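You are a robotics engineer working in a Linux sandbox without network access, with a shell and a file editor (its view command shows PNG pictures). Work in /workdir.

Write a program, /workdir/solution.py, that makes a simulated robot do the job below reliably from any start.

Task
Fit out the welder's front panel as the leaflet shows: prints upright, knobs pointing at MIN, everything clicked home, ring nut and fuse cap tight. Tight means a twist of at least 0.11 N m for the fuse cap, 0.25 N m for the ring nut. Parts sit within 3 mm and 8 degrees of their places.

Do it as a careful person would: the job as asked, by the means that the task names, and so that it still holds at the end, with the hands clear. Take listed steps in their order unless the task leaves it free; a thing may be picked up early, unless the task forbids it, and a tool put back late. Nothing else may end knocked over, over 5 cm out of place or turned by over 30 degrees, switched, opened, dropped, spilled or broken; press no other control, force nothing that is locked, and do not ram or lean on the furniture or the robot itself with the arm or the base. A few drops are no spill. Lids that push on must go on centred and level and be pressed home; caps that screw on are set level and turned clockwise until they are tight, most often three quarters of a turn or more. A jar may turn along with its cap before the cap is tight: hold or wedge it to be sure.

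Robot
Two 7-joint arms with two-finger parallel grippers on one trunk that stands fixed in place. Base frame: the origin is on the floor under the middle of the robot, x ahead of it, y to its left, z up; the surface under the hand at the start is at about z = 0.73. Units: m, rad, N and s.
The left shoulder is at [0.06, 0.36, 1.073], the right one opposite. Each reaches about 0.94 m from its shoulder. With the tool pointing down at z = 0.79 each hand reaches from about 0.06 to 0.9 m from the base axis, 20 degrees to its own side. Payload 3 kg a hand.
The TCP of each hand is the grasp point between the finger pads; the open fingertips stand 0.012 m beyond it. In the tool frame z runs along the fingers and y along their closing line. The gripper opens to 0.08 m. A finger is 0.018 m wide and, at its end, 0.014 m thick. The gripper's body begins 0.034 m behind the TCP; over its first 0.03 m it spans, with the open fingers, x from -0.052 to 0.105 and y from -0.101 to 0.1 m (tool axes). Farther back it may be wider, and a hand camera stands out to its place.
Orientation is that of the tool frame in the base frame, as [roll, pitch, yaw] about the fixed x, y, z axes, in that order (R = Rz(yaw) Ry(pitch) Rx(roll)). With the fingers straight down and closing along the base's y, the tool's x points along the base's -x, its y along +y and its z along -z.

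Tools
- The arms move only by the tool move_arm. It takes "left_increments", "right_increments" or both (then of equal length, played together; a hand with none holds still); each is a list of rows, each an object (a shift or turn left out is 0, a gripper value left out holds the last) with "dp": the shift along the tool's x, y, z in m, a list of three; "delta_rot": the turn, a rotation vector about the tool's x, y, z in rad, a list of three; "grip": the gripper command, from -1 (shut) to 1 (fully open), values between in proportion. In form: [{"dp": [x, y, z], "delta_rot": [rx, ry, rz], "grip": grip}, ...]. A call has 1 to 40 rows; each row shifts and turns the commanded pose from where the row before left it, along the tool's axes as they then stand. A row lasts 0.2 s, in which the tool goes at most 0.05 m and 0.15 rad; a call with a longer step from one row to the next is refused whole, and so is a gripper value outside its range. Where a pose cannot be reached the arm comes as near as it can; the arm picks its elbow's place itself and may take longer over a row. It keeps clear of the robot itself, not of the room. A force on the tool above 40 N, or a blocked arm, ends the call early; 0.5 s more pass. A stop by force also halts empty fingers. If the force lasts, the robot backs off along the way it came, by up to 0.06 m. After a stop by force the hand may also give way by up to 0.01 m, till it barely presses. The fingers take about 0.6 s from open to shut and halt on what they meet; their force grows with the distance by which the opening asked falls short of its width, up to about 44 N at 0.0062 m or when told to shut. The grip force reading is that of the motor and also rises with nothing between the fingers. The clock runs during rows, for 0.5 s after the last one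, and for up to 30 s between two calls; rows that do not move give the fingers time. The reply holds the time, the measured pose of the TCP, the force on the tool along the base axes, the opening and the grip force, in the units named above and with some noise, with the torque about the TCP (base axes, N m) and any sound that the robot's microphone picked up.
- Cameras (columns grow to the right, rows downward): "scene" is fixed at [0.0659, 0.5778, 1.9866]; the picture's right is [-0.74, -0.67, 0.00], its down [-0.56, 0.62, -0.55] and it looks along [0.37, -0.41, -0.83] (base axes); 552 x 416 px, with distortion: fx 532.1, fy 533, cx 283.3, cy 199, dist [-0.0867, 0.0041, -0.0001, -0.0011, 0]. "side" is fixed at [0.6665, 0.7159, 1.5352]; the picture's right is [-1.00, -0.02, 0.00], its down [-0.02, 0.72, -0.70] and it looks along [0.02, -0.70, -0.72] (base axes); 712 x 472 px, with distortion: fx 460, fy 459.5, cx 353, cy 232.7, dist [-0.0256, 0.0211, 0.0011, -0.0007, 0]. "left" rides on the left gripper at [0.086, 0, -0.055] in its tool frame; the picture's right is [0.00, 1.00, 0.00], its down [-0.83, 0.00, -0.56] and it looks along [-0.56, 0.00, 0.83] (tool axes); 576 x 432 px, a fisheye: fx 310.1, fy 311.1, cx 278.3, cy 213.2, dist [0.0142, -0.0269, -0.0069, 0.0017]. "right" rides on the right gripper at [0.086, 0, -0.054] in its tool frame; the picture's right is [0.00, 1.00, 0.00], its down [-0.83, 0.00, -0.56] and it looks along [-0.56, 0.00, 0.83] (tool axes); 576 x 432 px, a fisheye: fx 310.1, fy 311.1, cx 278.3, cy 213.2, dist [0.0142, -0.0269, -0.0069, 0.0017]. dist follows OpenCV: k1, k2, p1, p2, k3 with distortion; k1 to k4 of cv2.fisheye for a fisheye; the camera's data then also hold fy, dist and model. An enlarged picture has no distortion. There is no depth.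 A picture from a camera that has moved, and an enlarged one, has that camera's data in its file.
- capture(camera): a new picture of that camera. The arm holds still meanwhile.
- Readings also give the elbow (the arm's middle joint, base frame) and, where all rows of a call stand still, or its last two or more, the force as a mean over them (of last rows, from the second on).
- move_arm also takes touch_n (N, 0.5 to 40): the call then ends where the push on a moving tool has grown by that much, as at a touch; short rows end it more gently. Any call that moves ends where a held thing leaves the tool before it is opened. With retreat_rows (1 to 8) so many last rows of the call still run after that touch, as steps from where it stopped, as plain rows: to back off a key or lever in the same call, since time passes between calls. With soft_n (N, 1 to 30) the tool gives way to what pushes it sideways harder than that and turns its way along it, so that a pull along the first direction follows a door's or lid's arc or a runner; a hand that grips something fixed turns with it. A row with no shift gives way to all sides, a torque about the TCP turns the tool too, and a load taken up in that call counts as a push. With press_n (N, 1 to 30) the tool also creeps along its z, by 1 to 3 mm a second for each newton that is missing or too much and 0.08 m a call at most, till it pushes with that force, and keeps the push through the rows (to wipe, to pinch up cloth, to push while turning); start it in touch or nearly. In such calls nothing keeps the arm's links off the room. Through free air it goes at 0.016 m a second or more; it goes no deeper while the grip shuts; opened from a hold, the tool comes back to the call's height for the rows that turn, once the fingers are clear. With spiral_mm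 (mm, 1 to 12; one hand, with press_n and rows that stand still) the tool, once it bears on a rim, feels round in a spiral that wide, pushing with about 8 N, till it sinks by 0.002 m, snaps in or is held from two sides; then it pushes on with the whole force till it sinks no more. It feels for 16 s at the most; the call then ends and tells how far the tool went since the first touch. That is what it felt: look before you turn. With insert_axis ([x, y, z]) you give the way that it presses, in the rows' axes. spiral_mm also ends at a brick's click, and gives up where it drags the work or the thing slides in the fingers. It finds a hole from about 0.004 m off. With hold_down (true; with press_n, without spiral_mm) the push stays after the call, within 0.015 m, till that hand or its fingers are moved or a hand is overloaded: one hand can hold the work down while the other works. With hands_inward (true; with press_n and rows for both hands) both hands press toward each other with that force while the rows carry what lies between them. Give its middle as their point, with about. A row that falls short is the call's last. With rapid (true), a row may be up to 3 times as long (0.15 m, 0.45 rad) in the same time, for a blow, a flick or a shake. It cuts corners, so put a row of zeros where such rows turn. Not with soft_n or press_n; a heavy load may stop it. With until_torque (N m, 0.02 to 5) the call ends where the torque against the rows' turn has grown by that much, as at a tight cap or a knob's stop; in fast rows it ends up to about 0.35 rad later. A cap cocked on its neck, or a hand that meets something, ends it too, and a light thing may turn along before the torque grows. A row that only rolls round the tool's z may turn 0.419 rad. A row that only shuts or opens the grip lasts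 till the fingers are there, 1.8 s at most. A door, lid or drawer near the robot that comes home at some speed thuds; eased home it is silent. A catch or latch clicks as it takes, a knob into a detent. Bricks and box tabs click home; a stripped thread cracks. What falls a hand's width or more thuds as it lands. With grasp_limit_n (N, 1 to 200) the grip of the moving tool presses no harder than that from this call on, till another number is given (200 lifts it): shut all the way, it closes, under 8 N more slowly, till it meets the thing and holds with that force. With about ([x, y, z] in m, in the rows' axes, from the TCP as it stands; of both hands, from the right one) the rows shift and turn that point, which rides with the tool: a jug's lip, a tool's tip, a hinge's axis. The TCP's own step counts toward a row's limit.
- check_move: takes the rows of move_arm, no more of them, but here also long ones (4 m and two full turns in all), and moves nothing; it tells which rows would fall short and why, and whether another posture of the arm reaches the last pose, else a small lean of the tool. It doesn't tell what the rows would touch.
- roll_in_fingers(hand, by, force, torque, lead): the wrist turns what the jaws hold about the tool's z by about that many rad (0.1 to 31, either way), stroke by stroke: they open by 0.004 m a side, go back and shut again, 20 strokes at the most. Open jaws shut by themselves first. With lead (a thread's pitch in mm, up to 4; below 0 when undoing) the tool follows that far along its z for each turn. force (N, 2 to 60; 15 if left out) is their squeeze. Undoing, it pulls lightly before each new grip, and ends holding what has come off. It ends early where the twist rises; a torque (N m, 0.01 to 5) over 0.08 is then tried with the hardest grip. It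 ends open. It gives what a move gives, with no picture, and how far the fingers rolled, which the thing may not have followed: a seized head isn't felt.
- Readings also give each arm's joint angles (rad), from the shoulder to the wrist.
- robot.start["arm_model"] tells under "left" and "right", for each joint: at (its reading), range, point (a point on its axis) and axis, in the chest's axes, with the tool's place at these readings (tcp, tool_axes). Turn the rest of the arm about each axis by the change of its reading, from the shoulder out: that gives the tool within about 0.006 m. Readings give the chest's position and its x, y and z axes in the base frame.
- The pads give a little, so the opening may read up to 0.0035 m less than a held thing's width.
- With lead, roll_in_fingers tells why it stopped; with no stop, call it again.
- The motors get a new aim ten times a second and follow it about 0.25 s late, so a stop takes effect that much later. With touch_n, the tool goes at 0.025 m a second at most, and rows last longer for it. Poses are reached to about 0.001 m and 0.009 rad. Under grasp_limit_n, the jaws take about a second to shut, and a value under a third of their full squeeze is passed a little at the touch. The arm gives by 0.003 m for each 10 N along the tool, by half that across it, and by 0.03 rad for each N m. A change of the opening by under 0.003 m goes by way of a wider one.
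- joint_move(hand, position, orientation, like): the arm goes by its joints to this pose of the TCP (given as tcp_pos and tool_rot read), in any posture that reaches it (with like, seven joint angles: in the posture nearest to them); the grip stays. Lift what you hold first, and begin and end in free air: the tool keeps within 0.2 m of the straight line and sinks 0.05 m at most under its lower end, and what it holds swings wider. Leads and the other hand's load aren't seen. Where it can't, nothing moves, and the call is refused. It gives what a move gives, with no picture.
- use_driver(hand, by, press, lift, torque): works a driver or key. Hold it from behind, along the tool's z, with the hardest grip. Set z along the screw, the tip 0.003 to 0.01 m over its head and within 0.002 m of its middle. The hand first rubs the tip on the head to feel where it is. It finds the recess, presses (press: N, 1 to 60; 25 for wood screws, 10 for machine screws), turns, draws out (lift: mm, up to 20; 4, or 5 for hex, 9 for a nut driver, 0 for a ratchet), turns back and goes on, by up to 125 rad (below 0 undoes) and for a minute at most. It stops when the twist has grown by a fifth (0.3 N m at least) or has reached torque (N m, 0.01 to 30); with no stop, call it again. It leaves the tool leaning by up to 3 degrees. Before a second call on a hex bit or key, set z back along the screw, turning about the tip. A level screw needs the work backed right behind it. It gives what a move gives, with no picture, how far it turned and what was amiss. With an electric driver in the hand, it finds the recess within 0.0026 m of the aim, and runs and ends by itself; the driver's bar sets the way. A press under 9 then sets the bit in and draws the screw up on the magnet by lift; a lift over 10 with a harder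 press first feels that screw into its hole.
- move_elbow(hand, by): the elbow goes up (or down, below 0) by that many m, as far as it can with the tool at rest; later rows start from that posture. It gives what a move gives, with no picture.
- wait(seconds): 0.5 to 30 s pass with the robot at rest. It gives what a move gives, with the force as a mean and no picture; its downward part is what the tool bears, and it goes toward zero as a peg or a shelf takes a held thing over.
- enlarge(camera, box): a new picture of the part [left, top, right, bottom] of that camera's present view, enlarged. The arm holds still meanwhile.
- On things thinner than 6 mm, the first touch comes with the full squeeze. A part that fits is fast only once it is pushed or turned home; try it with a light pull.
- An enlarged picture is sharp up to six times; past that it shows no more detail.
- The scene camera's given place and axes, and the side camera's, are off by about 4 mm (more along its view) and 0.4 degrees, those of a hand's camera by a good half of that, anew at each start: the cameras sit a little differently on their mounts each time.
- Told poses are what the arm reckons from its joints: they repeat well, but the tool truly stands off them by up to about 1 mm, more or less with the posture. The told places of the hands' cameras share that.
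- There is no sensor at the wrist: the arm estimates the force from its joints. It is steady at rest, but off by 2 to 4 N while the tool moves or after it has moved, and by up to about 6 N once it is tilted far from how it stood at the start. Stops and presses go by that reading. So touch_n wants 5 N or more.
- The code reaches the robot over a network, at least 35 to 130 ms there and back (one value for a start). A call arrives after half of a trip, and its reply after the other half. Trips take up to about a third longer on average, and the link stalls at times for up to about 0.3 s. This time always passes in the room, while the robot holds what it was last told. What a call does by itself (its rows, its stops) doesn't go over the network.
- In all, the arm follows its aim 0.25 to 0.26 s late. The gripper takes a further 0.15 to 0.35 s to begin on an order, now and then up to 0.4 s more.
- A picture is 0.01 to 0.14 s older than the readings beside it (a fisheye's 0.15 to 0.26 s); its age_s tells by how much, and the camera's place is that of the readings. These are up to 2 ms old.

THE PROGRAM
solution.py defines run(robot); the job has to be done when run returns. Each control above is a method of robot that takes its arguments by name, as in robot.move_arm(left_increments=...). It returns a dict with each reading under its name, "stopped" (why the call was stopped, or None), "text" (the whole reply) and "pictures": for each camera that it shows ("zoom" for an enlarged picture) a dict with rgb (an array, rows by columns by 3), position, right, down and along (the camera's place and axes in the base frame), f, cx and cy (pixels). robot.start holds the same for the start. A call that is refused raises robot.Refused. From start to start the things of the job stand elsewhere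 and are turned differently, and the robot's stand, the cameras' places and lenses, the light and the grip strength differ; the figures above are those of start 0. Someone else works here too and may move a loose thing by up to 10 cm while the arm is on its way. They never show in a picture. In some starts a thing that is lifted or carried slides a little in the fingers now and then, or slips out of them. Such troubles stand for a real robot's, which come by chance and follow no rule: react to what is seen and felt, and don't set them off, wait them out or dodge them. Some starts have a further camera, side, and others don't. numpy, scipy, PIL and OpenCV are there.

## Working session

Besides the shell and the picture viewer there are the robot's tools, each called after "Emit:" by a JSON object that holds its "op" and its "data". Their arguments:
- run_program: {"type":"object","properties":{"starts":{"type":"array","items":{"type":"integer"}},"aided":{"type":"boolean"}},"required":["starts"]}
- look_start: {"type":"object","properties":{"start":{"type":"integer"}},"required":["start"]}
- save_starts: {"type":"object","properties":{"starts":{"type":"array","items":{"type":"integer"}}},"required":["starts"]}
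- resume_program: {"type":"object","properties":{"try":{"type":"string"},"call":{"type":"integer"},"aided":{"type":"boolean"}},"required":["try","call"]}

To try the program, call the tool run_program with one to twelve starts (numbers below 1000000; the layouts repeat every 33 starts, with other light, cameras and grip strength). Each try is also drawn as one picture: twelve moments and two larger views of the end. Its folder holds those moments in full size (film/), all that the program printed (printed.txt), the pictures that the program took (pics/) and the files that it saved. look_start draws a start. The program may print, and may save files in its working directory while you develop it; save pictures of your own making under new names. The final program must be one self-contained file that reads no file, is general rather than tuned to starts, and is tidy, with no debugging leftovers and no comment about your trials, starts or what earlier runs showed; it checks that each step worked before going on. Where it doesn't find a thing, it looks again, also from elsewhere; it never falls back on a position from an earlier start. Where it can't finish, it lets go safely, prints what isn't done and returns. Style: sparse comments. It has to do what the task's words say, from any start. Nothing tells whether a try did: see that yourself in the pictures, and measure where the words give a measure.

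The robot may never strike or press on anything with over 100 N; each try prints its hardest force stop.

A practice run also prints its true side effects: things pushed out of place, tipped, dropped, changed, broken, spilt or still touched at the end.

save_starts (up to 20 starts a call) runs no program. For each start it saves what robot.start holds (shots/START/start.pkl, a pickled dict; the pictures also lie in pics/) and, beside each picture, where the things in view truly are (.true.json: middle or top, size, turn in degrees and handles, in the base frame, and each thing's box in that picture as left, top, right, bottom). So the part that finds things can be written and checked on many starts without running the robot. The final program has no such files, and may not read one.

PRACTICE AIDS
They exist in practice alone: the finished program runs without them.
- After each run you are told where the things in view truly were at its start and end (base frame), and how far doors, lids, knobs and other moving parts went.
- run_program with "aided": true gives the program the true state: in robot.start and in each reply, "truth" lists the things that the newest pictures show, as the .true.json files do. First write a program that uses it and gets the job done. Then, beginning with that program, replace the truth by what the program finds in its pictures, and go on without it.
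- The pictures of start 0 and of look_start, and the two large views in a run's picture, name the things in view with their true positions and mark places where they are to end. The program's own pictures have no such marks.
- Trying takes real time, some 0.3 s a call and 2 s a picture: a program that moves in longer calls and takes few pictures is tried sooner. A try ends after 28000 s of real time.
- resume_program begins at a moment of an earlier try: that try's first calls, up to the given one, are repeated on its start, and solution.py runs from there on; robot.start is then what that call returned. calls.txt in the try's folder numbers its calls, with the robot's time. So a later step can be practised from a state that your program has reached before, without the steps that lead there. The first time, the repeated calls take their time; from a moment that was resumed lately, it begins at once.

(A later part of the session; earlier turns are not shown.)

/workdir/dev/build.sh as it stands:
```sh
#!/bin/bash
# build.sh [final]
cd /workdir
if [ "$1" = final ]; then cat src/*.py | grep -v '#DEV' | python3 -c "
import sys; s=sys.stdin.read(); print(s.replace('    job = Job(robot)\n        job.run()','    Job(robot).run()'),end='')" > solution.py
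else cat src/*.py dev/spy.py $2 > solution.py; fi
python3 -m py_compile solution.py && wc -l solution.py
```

```bash
cd /workdir && export OMP_NUM_THREADS=1 && timeout 550 python3 /tmp/t5.py 2>&1 | cut -c1-200; cat /tmp/t7.py
```

```text
016_start79 voltage knob 82/80/w1442 e0.4,-1.1 T102/101
    left False 17.0 w32 o44 [0.617 0.203 0.752] [  0.   0. -90.] [0.453 0.008 0.745] T102 2.5s
    right False 17.9 w32 o44 [0.617 0.203 0.752] [ 0.  0. 90.] [0.453 0.008 0.745] T102 2.5s
016_start66 ready lens 60/75/w414 e-0.2,0.0,z1.2 T80/80
    right False 22.7 w31 o38 [ 0.575 -0.271  0.746] [  2.546 -14.782  10.   ] [0.38  0.015 0.736] T80 1.7s
    right False 22.7 w31 o38 [ 0.575 -0.271  0.746] [  2.546 -14.782 190.   ] [ 0.436 -0.004  0.736] T80 1.7s
016_start84 gas rocker 89/82/w4144 e-0.0,1.0 T0/2
    left False 4.4 w32 o44 [0.727 0.109 0.769] [  0.      0.    -56.182] [ 0.382 -0.054  0.73 ] T0 3.8s
    right True 6.8 w25 o29 [0.727 0.109 0.769] [  5.566  -8.308 213.818] [ 0.776 -0.118  0.754] T0 3.8s
#501 inspect voltage knob left 3 [voltage knob:89/33/w629 e1.5,-1.5 T101/101, voltage knob:78/33/w214 e2.1,0.2,z-1.6 T16
0[1]6_start70 voltage knob 88/33/w621 e1.5,-1.4 T101/101
    right False 16.7 w29 o41 [0.624 0.152 0.755] [-1.414  0.933 95.902] [ 0.444 -0.006  0.745] T99 1.4s
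    left False 16.7 w29 o41 [0.624 0.152 0.755] [ -1.414   0.933 -84.098] [ 0.444 -0.006  0.745] T99 1.4s
#479 inspect voltage knob left 3 [voltage knob:90/56/w1057 e-1.5,-0.2 T101/100, voltage knob:74/33/w205 e-1.9,1.6,z-1.3 
0[1]6_start76 voltage knob 90/57/w1064 e-1.6,-0.3 T101/100
    left False 17.3 w24 o36 [0.572 0.06  0.746] [  1.647  -3.623 -74.916] [0.442 0.005 0.745] T99 1.1s
    right False 17.5 w24 o36 [0.572 0.059 0.75 ] [  1.647  -3.623 105.084] [0.442 0.005 0.745] T99 1.1s
#491 inspect voltage knob right 3 [voltage knob:95/89/w2086 e-1.3,0.3,z1.2 T102/102, voltage knob:95/89/w2085 e-1.2,0.3,
0[1]6_start80 voltage knob 95/89/w2087 e-1.2,0.2,z1.2 T102/102
    left False 8.6 w24 o40 [ 0.441 -0.014  0.75 ] [  25.796  -33.495 -150.334] [0.454 0.002 0.737] T30 0.2s
    left False 9.4 w24 o40 [ 0.444 -0.012  0.751] [ 15.89  -16.081  30.676] [ 0.453 -0.003  0.736] T25 0.2s
#446 inspect voltage knob left 3 [voltage knob:95/33/w863 e-0.9,0.9,z1.5 T153/153, speed knob:95/33/w863 FAR@0.641,0.149
0[1]6_start87 voltage knob 95/33/w865 e-0.9,0.9,z1.5 T153/153
    right False 19.5 w29 o40 [0.641 0.152 0.76 ] [ 3.267  0.372 87.508] [0.45  0.009 0.745] T99 1.6s
    right False 20.3 w29 o36 [0.638 0.148 0.76 ] [ 1.306 -9.4   69.871] [0.45  0.009 0.745] T99 1.6s
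#491 inspect voltage knob left 3 [voltage knob:87/77/w1249 e0.1,0.6 T102/102, voltage knob:71/33/w157 e0.6,2.5 T156/102]
0[1]6_start88 voltage knob 86/75/w1202 e0.3,0.5 T101/102
    left False 21.7 w30 o34 [0.692 0.1   0.748] [  0.   0. -90.] [0.444 0.006 0.745] T101 1.2s
    right False 22.0 w30 o34 [0.692 0.1   0.748] [ 0.  0. 90.] [0.444 0.006 0.745] T101 1.2s
exec(open('/workdir/dev/off.py').read())
R=Run('021_start79'); name='voltage knob'; n=450
ns=R.before(451,3); print(ns); views=[R.view(m) for m in ns]; T=R.by[ns[-1]]['truth']; part=PARTS[name]
g=max(close_guesses([part],views,np.array(T[name]['centre'][:2])+.002,R.B,{}),key=lambda g:g.worth); part.pose=g.pose
room=Room(R.B,[]); plan=next(p for p in plans_for(part,room,R.panels) if p.hand=='right')
a,b=part.pose@plan.grip, plan.goal@plan.hold
for p in (a,b): print(p[:3,3],attitude('right',p)/DEG, wrists('right',p[None])[1]/DEG)
import pickle; print([ (np.round(p[:3,3],3).tolist(), np.round(attitude('right',p),3).tolist()) for p in [R.by[m]['pose'] for m in ns]+[a,b]])
```

```bash
cd /workdir && cat src/d_parts.py
```

```text
# ---------------------------------------------------------------- the parts

NEUTRAL = np.array([0.29, 0.11])
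# Tone (brightness, two hues), and its spread in brightness, in saturation and across it.
MATERIALS = {
    "black": ((-0.72, 0.24, 0.09), (0.36, 0.10, 0.05)),
    "shade": ((-0.80, 0.08, 0.04), (0.42, 0.13, 0.05)),
    "white": ((0.60, 0.31, 0.09), (0.28, 0.06, 0.06)),
    "cream": ((0.35, 0.35, -0.08), (0.35, 0.07, 0.07)),
    "steel": ((0.10, 0.20, 0.06), (0.48, 0.11, 0.06)),
    "grey": ((0.15, 0.27, 0.14), (0.26, 0.04, 0.04)),
    "brass": ((-0.15, 0.48, -0.58), (0.40, 0.26, 0.10)),
    "red": ((-0.27, 1.17, 0.12), (0.28, 0.30, 0.08)),
    "blue": ((-0.15, -0.06, 0.67), (0.26, 0.20, 0.10)),
    "green": ((-0.20, -0.52, -0.45), (0.26, 0.22, 0.08)),
    "yellow": ((0.12, 0.52, -0.88), (0.25, 0.30, 0.08)),
    "orange": ((-0.08, 0.83, -0.48), (0.30, 0.15, 0.08)),
}
TO_MIN = yawed(225 * DEG)


def oblong(width, depth, z, x=0.0, y=0.0):
    return np.array([(x + a * width / 2, y + b * depth / 2, z) for a, b in ((1, 1), (-1, 1), (-1, -1), (1, -1))])


def stroke(x0, y0, x1, y1, width, z):
    along = np.array([x1 - x0, y1 - y0, 0.0])
    across = np.cross((0, 0, 1), along) / np.linalg.norm(along) * width / 2
    start = np.array([x0, y0, z])
    return np.array([start - across, start + along - across, start + along + across, start + across])


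def solid(material, *outlines, marks=()):
    """A convex body with flat marks on it; a mark's corners run anticlockwise as seen from outside."""
    return material, np.vstack(outlines), marks


def drum(material, diameter, bottom, top, chamfer=0.0, marks=()):
    foot = [disc(diameter - 2 * chamfer, bottom)] if chamfer else []
    return solid(material, *foot, disc(diameter, bottom + chamfer), disc(diameter, top), marks=marks)


class Shape:
    """A part as a stack of convex bodies, in mm from the middle of its foot, its print along y."""

    def __init__(self, *solids, square=False, turned=False):
        self.parts, self.square, self.turned = solids, square, turned or square
        self.dial = turned and not square
        self.materials = sorted(({s[0] for s in solids} | {m[0] for s in solids for m in s[2]}) - {"any"})
        self.colour = next(name for name in [*reversed(MATERIALS), "gleam"] if name in self.materials)
        label = {name: i + 1 for i, name in enumerate(self.materials)} | {"any": 0}
        chunks, self.solids = [], []

        def keep(points):
            first = sum(map(len, chunks))
            chunks.append(points * MM)
            return slice(first, first + len(points))

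        for material, points, marks in solids:
            faces = [(label[name], keep(p), np.cross(p[1] - p[0], p[2] - p[1]), p[0] * MM) for name, p in marks]
            self.solids.append((label[material], keep(points), points[:, 2].min() * MM, faces))
        self.points = np.vstack(chunks)
        self.bodies = [self.points[span] for _, span, _, _ in self.solids]
        self.hull = np.vstack(self.bodies)
        self.middle = np.array([0, 0, (self.hull[:, 2].min() + self.hull[:, 2].max()) / 2])
        self.radius = np.linalg.norm(self.hull - self.middle, axis=1).max()
        self.foot = self.hull[:, 2].min()

    def head(self):
        """What shows of the part when its stem is in a hole."""
        return Shape(*self.parts[1:], square=self.square, turned=self.turned) if self.parts[1:] else self

    def draw(self, labels, pixels, eye):
        """Paints the materials as seen from eye (in the part's frame)."""
        pixels = (pixels * 16).astype(np.int32)
        below = [s for s in self.solids if s[2] < eye[2]]
        for label, span, _, faces in self.solids[:len(below) - 1 if below else None:-1] + below:
            cv2.fillConvexPoly(labels, cv2.convexHull(pixels[span]), label, shift=4)
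            for mark, outline, normal, point in faces:
                if normal @ (eye - point) > 0:
                    cv2.fillConvexPoly(labels, pixels[outline], mark, shift=4)


def meter(colour):
    face = [(colour, oblong(45, 21, 24, y=2.5)), ("white", oblong(45, 4.2, 24, y=-11)),
            ("any", oblong(21.5, 9.4, 24, -5.3, 2.6)), ("any", oblong(7, 9.4, 24, 13.7, 2.6))]
    return Shape(solid("black", oblong(42, 23, 0), oblong(44.4, 25.6, 1.5), oblong(44.4, 25.6, 17)),
                 solid("black", oblong(49, 30, 17), oblong(49, 30, 22), oblong(46, 27, 23.8), marks=face),
                 square=True)


def rocker(colour):
    def sloped(points):
        return points + np.outer(points[:, 1], (0, 0, 0.173))

    signs = [("ink", stroke(0, 2, 0, 10, 1, 27.3)), ("ink", disc(6.6, 27.3, 12) - (0, 7, 0)),
             (colour, disc(4.6, 27.3, 12) - (0, 7, 0))]
    return Shape(solid("black", oblong(18.6, 25.6, 0), oblong(21, 28, 1.5), oblong(21, 28, 17)),
                 solid("black", oblong(24.6, 31.6, 17), oblong(24.6, 31.6, 22.5), oblong(22.6, 29.6, 24)),
                 solid(colour, oblong(18.8, 26, 24), sloped(oblong(18.8, 26, 27.25)),
                       marks=[(name, sloped(points)) for name, points in signs]),
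                 square=True)


def lens(colour):
    return Shape(drum("shade", 12, 0, 17, 1.2), drum("steel", 16.5, 17, 23.5),
                 solid(colour, disc(14, 23.5), disc(13.5, 27), disc(10, 30)))


def terminal(colour):
    socket = [("brass", disc(18, 30)), ("any", disc(10, 30))]
    return Shape(drum(colour, 22, 0, 17, 1.2), drum(colour, 31.4, 17, 30, marks=socket))


def knob(colour):
    side = np.array([(12, -1.1, 3.5), (12, 1.1, 3.5), (12, 1.1, 19), (12, -1.1, 19)])
    pointer = [("white", points @ TO_MIN.T) for points in (stroke(0, 0, 12, 0, 2.2, 19.2), side)]
    return Shape(drum("black", 28.6, 0, 3),
                 drum("black", 23.6, 3, 18.3, marks=[(colour, disc(20.6, 18.8)), *pointer]), turned=True)


def connector():
    holes = [("black", disc(d, 36, 12) + (x, y, 0))
             for x, y, d in ((0, 3.4, 8.5), (0, -8.2, 4), (-8, -4.7, 2.4), (8, -4.7, 2.4))]
    return Shape(drum("brass", 23, 0, 18, 1.2), drum("brass", 35.6, 18, 22),
                 drum("brass", 25.8, 22, 36, marks=holes), turned=True)


def fuse_cap():
    letters = [(-7.1, -2, -7.1, 2), (-7.1, 1.7, -4.4, 1.7), (-7.1, 0, -4.6, 0), (-3.4, -1.2, -3.4, 2),
               (-0.7, -1.2, -0.7, 2), (-3.1, -1.7, -1, -1.7), (0.6, 1.7, 3, 1.7), (0.5, 0.9, 3.2, -0.8),
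               (0.4, -1.7, 3, -1.7), (4.5, -2, 4.5, 2), (4.5, 1.7, 7.3, 1.7), (4.5, 0, 7.1, 0), (4.5, -1.7, 7.4, -1.7)]
    return Shape(solid("black", disc(22.4, 0), disc(22.4, 21.8), disc(20, 23),
                       marks=[("ink", stroke(*line, 0.5, 23)) for line in letters]), turned=True)


BUSH = Shape(drum("orange", 31, 0, 15, 1.2), drum("orange", 38.4, 15, 22, marks=[("any", disc(24, 22))]))
NUT = Shape(drum("black", 51.6, 0, 22, marks=[("any", disc(28, 22)), ("any", disc(41, 0)[::-1])]))
FUSE = Shape(drum("steel", 6, 0, 6), drum("cream", 5.4, 6, 26), drum("steel", 6, 26, 32))
FUSE_IN_HOLE = Shape(drum("gap", 7.8, 20, 20.1), drum("any", 5.8, 20.1, 30.5), drum("gleam", 5.8, 30.5, 32))
FUSE_IN_HOLDER = Shape(drum("any", 5.4, 21, 26), drum("steel", 6, 26, 32))


class Part:
    def __init__(self, name, shape, hole, seat, entry, tip, clicks=False, thread=None):
        """hole: x, y on the panel; seat, entry: its foot's height over the panel when pushed in and when
        it first meets the hole; tip: how far up it the fingertips hold it (all mm).
        thread: its lead (mm), how far it screws down (mm) and the twist to give it (N m)."""
        self.name, self.shape, self.clicks, self.thread = name, shape, clicks, thread
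        self.head = FUSE_IN_HOLE if shape is FUSE else shape.head()
        self.hole, self.seat, self.entry, self.tip = np.array(hole) * MM, seat * MM, entry * MM, tip * MM
        self.pose, self.guess, self.last_seen, self.mounted = None, None, None, False

    @property
    def middle(self):
        return apply(self.pose, self.shape.middle)

    def twin_of(self, other):
        """Whether the two differ in colour only."""
        return np.array_equal(self.shape.hull, other.shape.hull)

    def target(self, panel):
        return panel @ frame([*self.hole, self.seat])


def leaflet_steps():
    return [
        Part("volt meter", meter("red"), (-88, 66), -17, 0, 18.2, clicks=True),
        Part("amp meter", meter("blue"), (-18, 66), -17, 0, 18.2, clicks=True),
        Part("gas rocker", rocker("grey"), (48, 66), -17, 0, 18.2, clicks=True),
        Part("power rocker", rocker("red"), (100, 66), -17, 0, 18.2, clicks=True),
        Part("ready lens", lens("green"), (48, 16), -17, 0, 18.2, clicks=True),
        Part("overheat lens", lens("yellow"), (100, 16), -17, 0, 18.2, clicks=True),
        Part("insulating bush", BUSH, (32, -60), -5, 10, 16),
        Part("torch connector", connector(), (32, -60), -1, 17, 24),
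        Part("ring nut", NUT, (32, -60), 8.3, 24, 8, thread=(2, 5.3, 0.35)),
        Part("fuse", FUSE, (104, -56), -13, 8, 23.5),
        Part("fuse cap", fuse_cap(), (104, -56), 4.5, 19, 10, thread=(1, 3, 0.16)),
        Part("plus terminal", terminal("red"), (-48, -66), -17, 0, 19, clicks=True),
        Part("minus terminal", terminal("black"), (-100, -66), -17, 0, 19, clicks=True),
        Part("voltage knob", knob("red"), (-88, 4), 2, 14, 6, clicks=True),
        Part("speed knob", knob("blue"), (-18, 4), 2, 14, 6, clicks=True),
    ]


# ---------------------------------------------------------------- fitting shapes to pictures

def material_density(tones, material):
    tone, spread = MATERIALS[material]
    hue = np.array(tone[1:]) - NEUTRAL
    x, y = hue / (np.linalg.norm(hue) + 1e-9)
    axes = np.float32([[1, 0, 0], [0, x, -y], [0, y, x]]) / np.float32(spread)
    distance = np.square((tones - np.float32(tone)) @ axes).sum(-1)
    return np.exp(-distance / 2) / np.float32(15.75 * np.prod(spread))


def surround_density(tones, surround):
    """How common each pixel's tone is round about, in full light or in shadow."""
    step, low, size = np.array([0.12, 0.04, 0.04]), np.array([-2.2, -1.2, -1.8]), (32, 80, 80)
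    bins = np.clip(((tones - low) / step).astype(int), 0, np.array(size) - 1)
    index = np.ravel_multi_index(tuple(np.moveaxis(bins, -1, 0)), size)
    counts = np.bincount(index[surround], minlength=np.prod(size)).reshape(size).astype(np.float32)
    counts[:-2] += 0.25 * counts[2:] + 0
    counts[:-4] += 0.10 * counts[4:]
    density = ndimage.gaussian_filter(counts, 0.9, truncate=3) / (counts.sum() + 1) / np.prod(step)
    return density.ravel()[index].astype(np.float32)


class Patch:
    """What one view shows round a place, laid on a plane through it, as evidence for each material."""

    def __init__(self, view, plane, reach, cell, bench=None):
        self.cell, self.half, self.local = cell, round(reach / cell), inverse(plane)
        self.eye, self.camera = view.position, apply(self.local, view.position)
        offsets = (np.indices((2 * self.half + 1,) * 2)[::-1] - self.half) * cell
        points = apply(plane, np.dstack([*offsets, 0 * offsets[0]]))
        shrink = cell * view.focal[0] / np.linalg.norm(self.camera)
        tones = cv2.GaussianBlur(view.tones, (0, 0), 0.4 * shrink) if shrink > 1.5 else view.tones
        self.tones, self.seen = view.resample(tones, points)
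        self.surround = surround_density(self.tones, self.seen & (np.hypot(*offsets) > 0.8 * reach))
        if bench is not None:
            rays = self.eye - points
            share = ((plane[:3, 3] - points) * rays).sum(-1) / np.square(rays).sum(-1)
            self.seen &= bench.in_sight(points + rays * share[..., None], self.eye)
        self.maps, self.stacks = {}, {}

    def evidence(self, material):
        if material not in self.maps:
            if material == "ink":
                level = self.tones[..., 0]
                value = np.clip((level - cv2.GaussianBlur(level, (0, 0), 1.2 * MM / self.cell)) * 40, -2, 6)
            elif material in ("gap", "gleam"):
                # A hole is darker than the board round it, and bright metal is bluer.
                board = self.tones[self.seen & (likeness(self.tones, BOARD, 0.1) > 0.5)]
                level, _, blue = np.moveaxis(self.tones - (np.median(board, 0) if len(board) else BOARD), -1, 0)
                value = np.clip(-level / 0.07 - 2.5 if material == "gap" else
                                np.minimum(blue / 0.022 - 2.5, level / 0.1 + 4), -2, 2)
            else:
                ratio = (material_density(self.tones, material) + 0.05) / (self.surround + 0.1)
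                value = np.clip(np.log(ratio), -2, 2)
            self.maps[material] = (value * self.seen * (self.cell / MM) ** 2 / 2).astype(np.float32)
        return self.maps[material]

    def render(self, shape, pose):
        points = apply(self.local @ pose, shape.points)
        stretch = self.camera[2] / np.maximum(self.camera[2] - points[:, 2:], 0.01)
        pixels = (self.camera[:2] + (points[:, :2] - self.camera[:2]) * stretch) / self.cell + self.half
        labels = np.zeros(self.seen.shape, np.uint8)
        shape.draw(labels, pixels, (self.eye - pose[:3, 3]) @ pose[:3, :3])
        return labels

    def score(self, shape, pose):
        """The area (mm2) that agrees with the shape, less the area that disagrees."""
        if shape not in self.stacks:
            maps = [self.evidence(name) for name in shape.materials]
            self.stacks[shape] = np.concatenate([0 * maps[0], *maps]).ravel()
        labels = self.render(shape, pose).ravel()
        inside = np.flatnonzero(labels)
        return float(self.stacks[shape][labels[inside] * np.intp(labels.size) + inside].sum())

    def area(self, shape, pose):
        return np.count_nonzero(self.render(shape, pose) * self.seen) * (self.cell / MM) ** 2

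    def bare(self, shape, pose):
        """The share of the shape's outline in which the mat or a board shows."""
        tones = self.tones[(self.render(shape, pose) > 0) & self.seen]
        ground = np.maximum(likeness(tones, MAT, 0.09), likeness(tones, BOARD, 0.05) * (tones[:, 0] > 0))
        return np.count_nonzero(ground > 0.5) / max(len(tones), 100 * (MM / self.cell) ** 2)

    def scores_around(self, shape, pose, span):
        """The score for every shift along the plane by up to span cells."""
        labels = self.render(shape, pose)[span:-span, span:-span]
        scores = np.zeros((2 * span + 1,) * 2, np.float32)
        for label, name in enumerate(shape.materials, 1):
            mask = np.uint8(labels == label)
            x, y, width, height = cv2.boundingRect(mask)
            if width and name != "ink":
                window = self.evidence(name)[y:y + height + 2 * span, x:x + width + 2 * span]
                scores += cv2.matchTemplate(window, np.float32(mask[y:y + height, x:x + width]), cv2.TM_CCORR)
        return scores

    def ink_score(self, shape, pose):
        """The score and the area of the shape's print, which may be shifted a little."""
        span = round(1.4 * MM / self.cell)
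        mask = np.uint8(self.render(shape, pose) == shape.materials.index("ink") + 1)[span:-span, span:-span]
        x, y, width, height = cv2.boundingRect(mask)
        if not width:
            return 0, 0
        window = self.evidence("ink")[y:y + height + 2 * span, x:x + width + 2 * span]
        scores = cv2.matchTemplate(window, np.float32(mask[y:y + height, x:x + width]), cv2.TM_CCORR)
        return scores.max(), np.count_nonzero(mask * self.seen[span:-span, span:-span]) * (self.cell / MM) ** 2

    def colour_score(self, shape, pose):
        """The score and the area of the shape's most telling material alone."""
        mask = self.render(shape, pose) == shape.materials.index(shape.colour) + 1
        return self.evidence(shape.colour)[mask].sum(), np.count_nonzero(mask & self.seen) * (self.cell / MM) ** 2


def total_score(patches, shape, pose):
    return sum(patch.score(shape, pose) for patch in patches) / len(patches)


def agreement(patches, shape, pose):
    """From -1 to 1: how well the pictures bear the pose out."""
    area = sum(patch.area(shape, pose) for patch in patches) / len(patches)
    return total_score(patches, shape, pose) / max(area, 20)


def nudged(shape, pose, change):
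    """The pose shifted by change[:3] and turned by change[3:] about the shape's middle."""
    middle = apply(pose, shape.middle)
    rotation = turn(change[3:]) @ pose[:3, :3]
    return frame(middle + change[:3] - rotation @ shape.middle, rotation)


def refine(patches, shape, pose, freedoms, steps, penalty=lambda pose: 0.0):
    """Climbs to the best pose along the freedoms (rows of shift and turn), with ever smaller steps."""
    freedoms = np.array(freedoms, float) * ([1] * 3 + [1.5 / shape.radius] * 3)

    def cost(x):
        trial = nudged(shape, pose, x @ freedoms)
        return penalty(trial) - total_score(patches, shape, trial)

    for step in steps:
        simplex = np.vstack([np.zeros(len(freedoms)), np.eye(len(freedoms)) * step])
        options = {"initial_simplex": simplex - simplex.mean(0), "xatol": step / 12, "fatol": 1e9, "maxfev": 220}
        result = minimize(cost, simplex[0], method="Nelder-Mead", options=options)
        if result.fun < cost(simplex[0]):
            pose = nudged(shape, pose, result.x @ freedoms)
    return pose


def freedoms_of(shape, pose, upright):
    spin = [np.r_[0, 0, 0, pose[:3, 2]]] if shape.turned else []
    if upright:
        return [*np.eye(6)[:2], *spin]
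    return [*np.eye(6)[:3], np.r_[0, 0, 0, pose[:3, 0]], np.r_[0, 0, 0, pose[:3, 1]], *spin]


def best_spin(patches, shape, pose):
    if not shape.turned:
        return pose
    spins = (0, math.pi) if shape.square else np.arange(0, 360, 6) * DEG
    poses = [pose @ frame(rotation=yawed(angle)) for angle in spins]
    if "ink" in shape.materials and shape.dial:
        return max(poses, key=lambda spun: sum(patch.ink_score(shape, spun)[0] for patch in patches))
    return max(poses, key=lambda spun: total_score(patches, shape, spun))


def attitudes(shape, lying):
    """Rotations in which the shape may rest, for a first search."""
    if not lying:
        return [yawed(a * DEG) for a in range(0, 360, 15 if shape.square else 360)]
    spins = (0, 90, 180, 270) if shape.square else (0,)
    tilts = (20, 82) if shape.square else (25, 55, 80, 105, 130, 155)
    leaning = [yawed(a * DEG) @ turn([t * DEG, 0, 0]) @ yawed(s * DEG)
               for a in range(0, 360, 24) for t in tilts for s in spins]
    return leaning + [r @ DOWN for r in attitudes(shape, False)]


def resting(shape, rotation, xy, floor):
    lowest = (shape.hull @ rotation[2]).min()
    return frame(np.r_[xy - (rotation @ shape.middle)[:2], floor - lowest], rotation)


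def search(patches, shape, xy, floor, lying, span=10 * MM):
    """Resting poses near xy, the likeliest first. The patches lie on one level plane."""
    cell = patches[0].cell
    cells, found = round(span / cell), []
    for rotation in attitudes(shape, lying):
        pose = resting(shape, rotation, xy, floor)
        _, score, _, place = cv2.minMaxLoc(sum(p.scores_around(shape, pose, cells) for p in patches))
        found.append((score, shifted(pose, np.r_[(np.array(place) - cells) * cell, 0])))
    return [pose for _, pose in sorted(found, key=lambda f: -f[0])]
```

```bash
cd /workdir && dev/build.sh dev
```

```text
2237 solution.py
```

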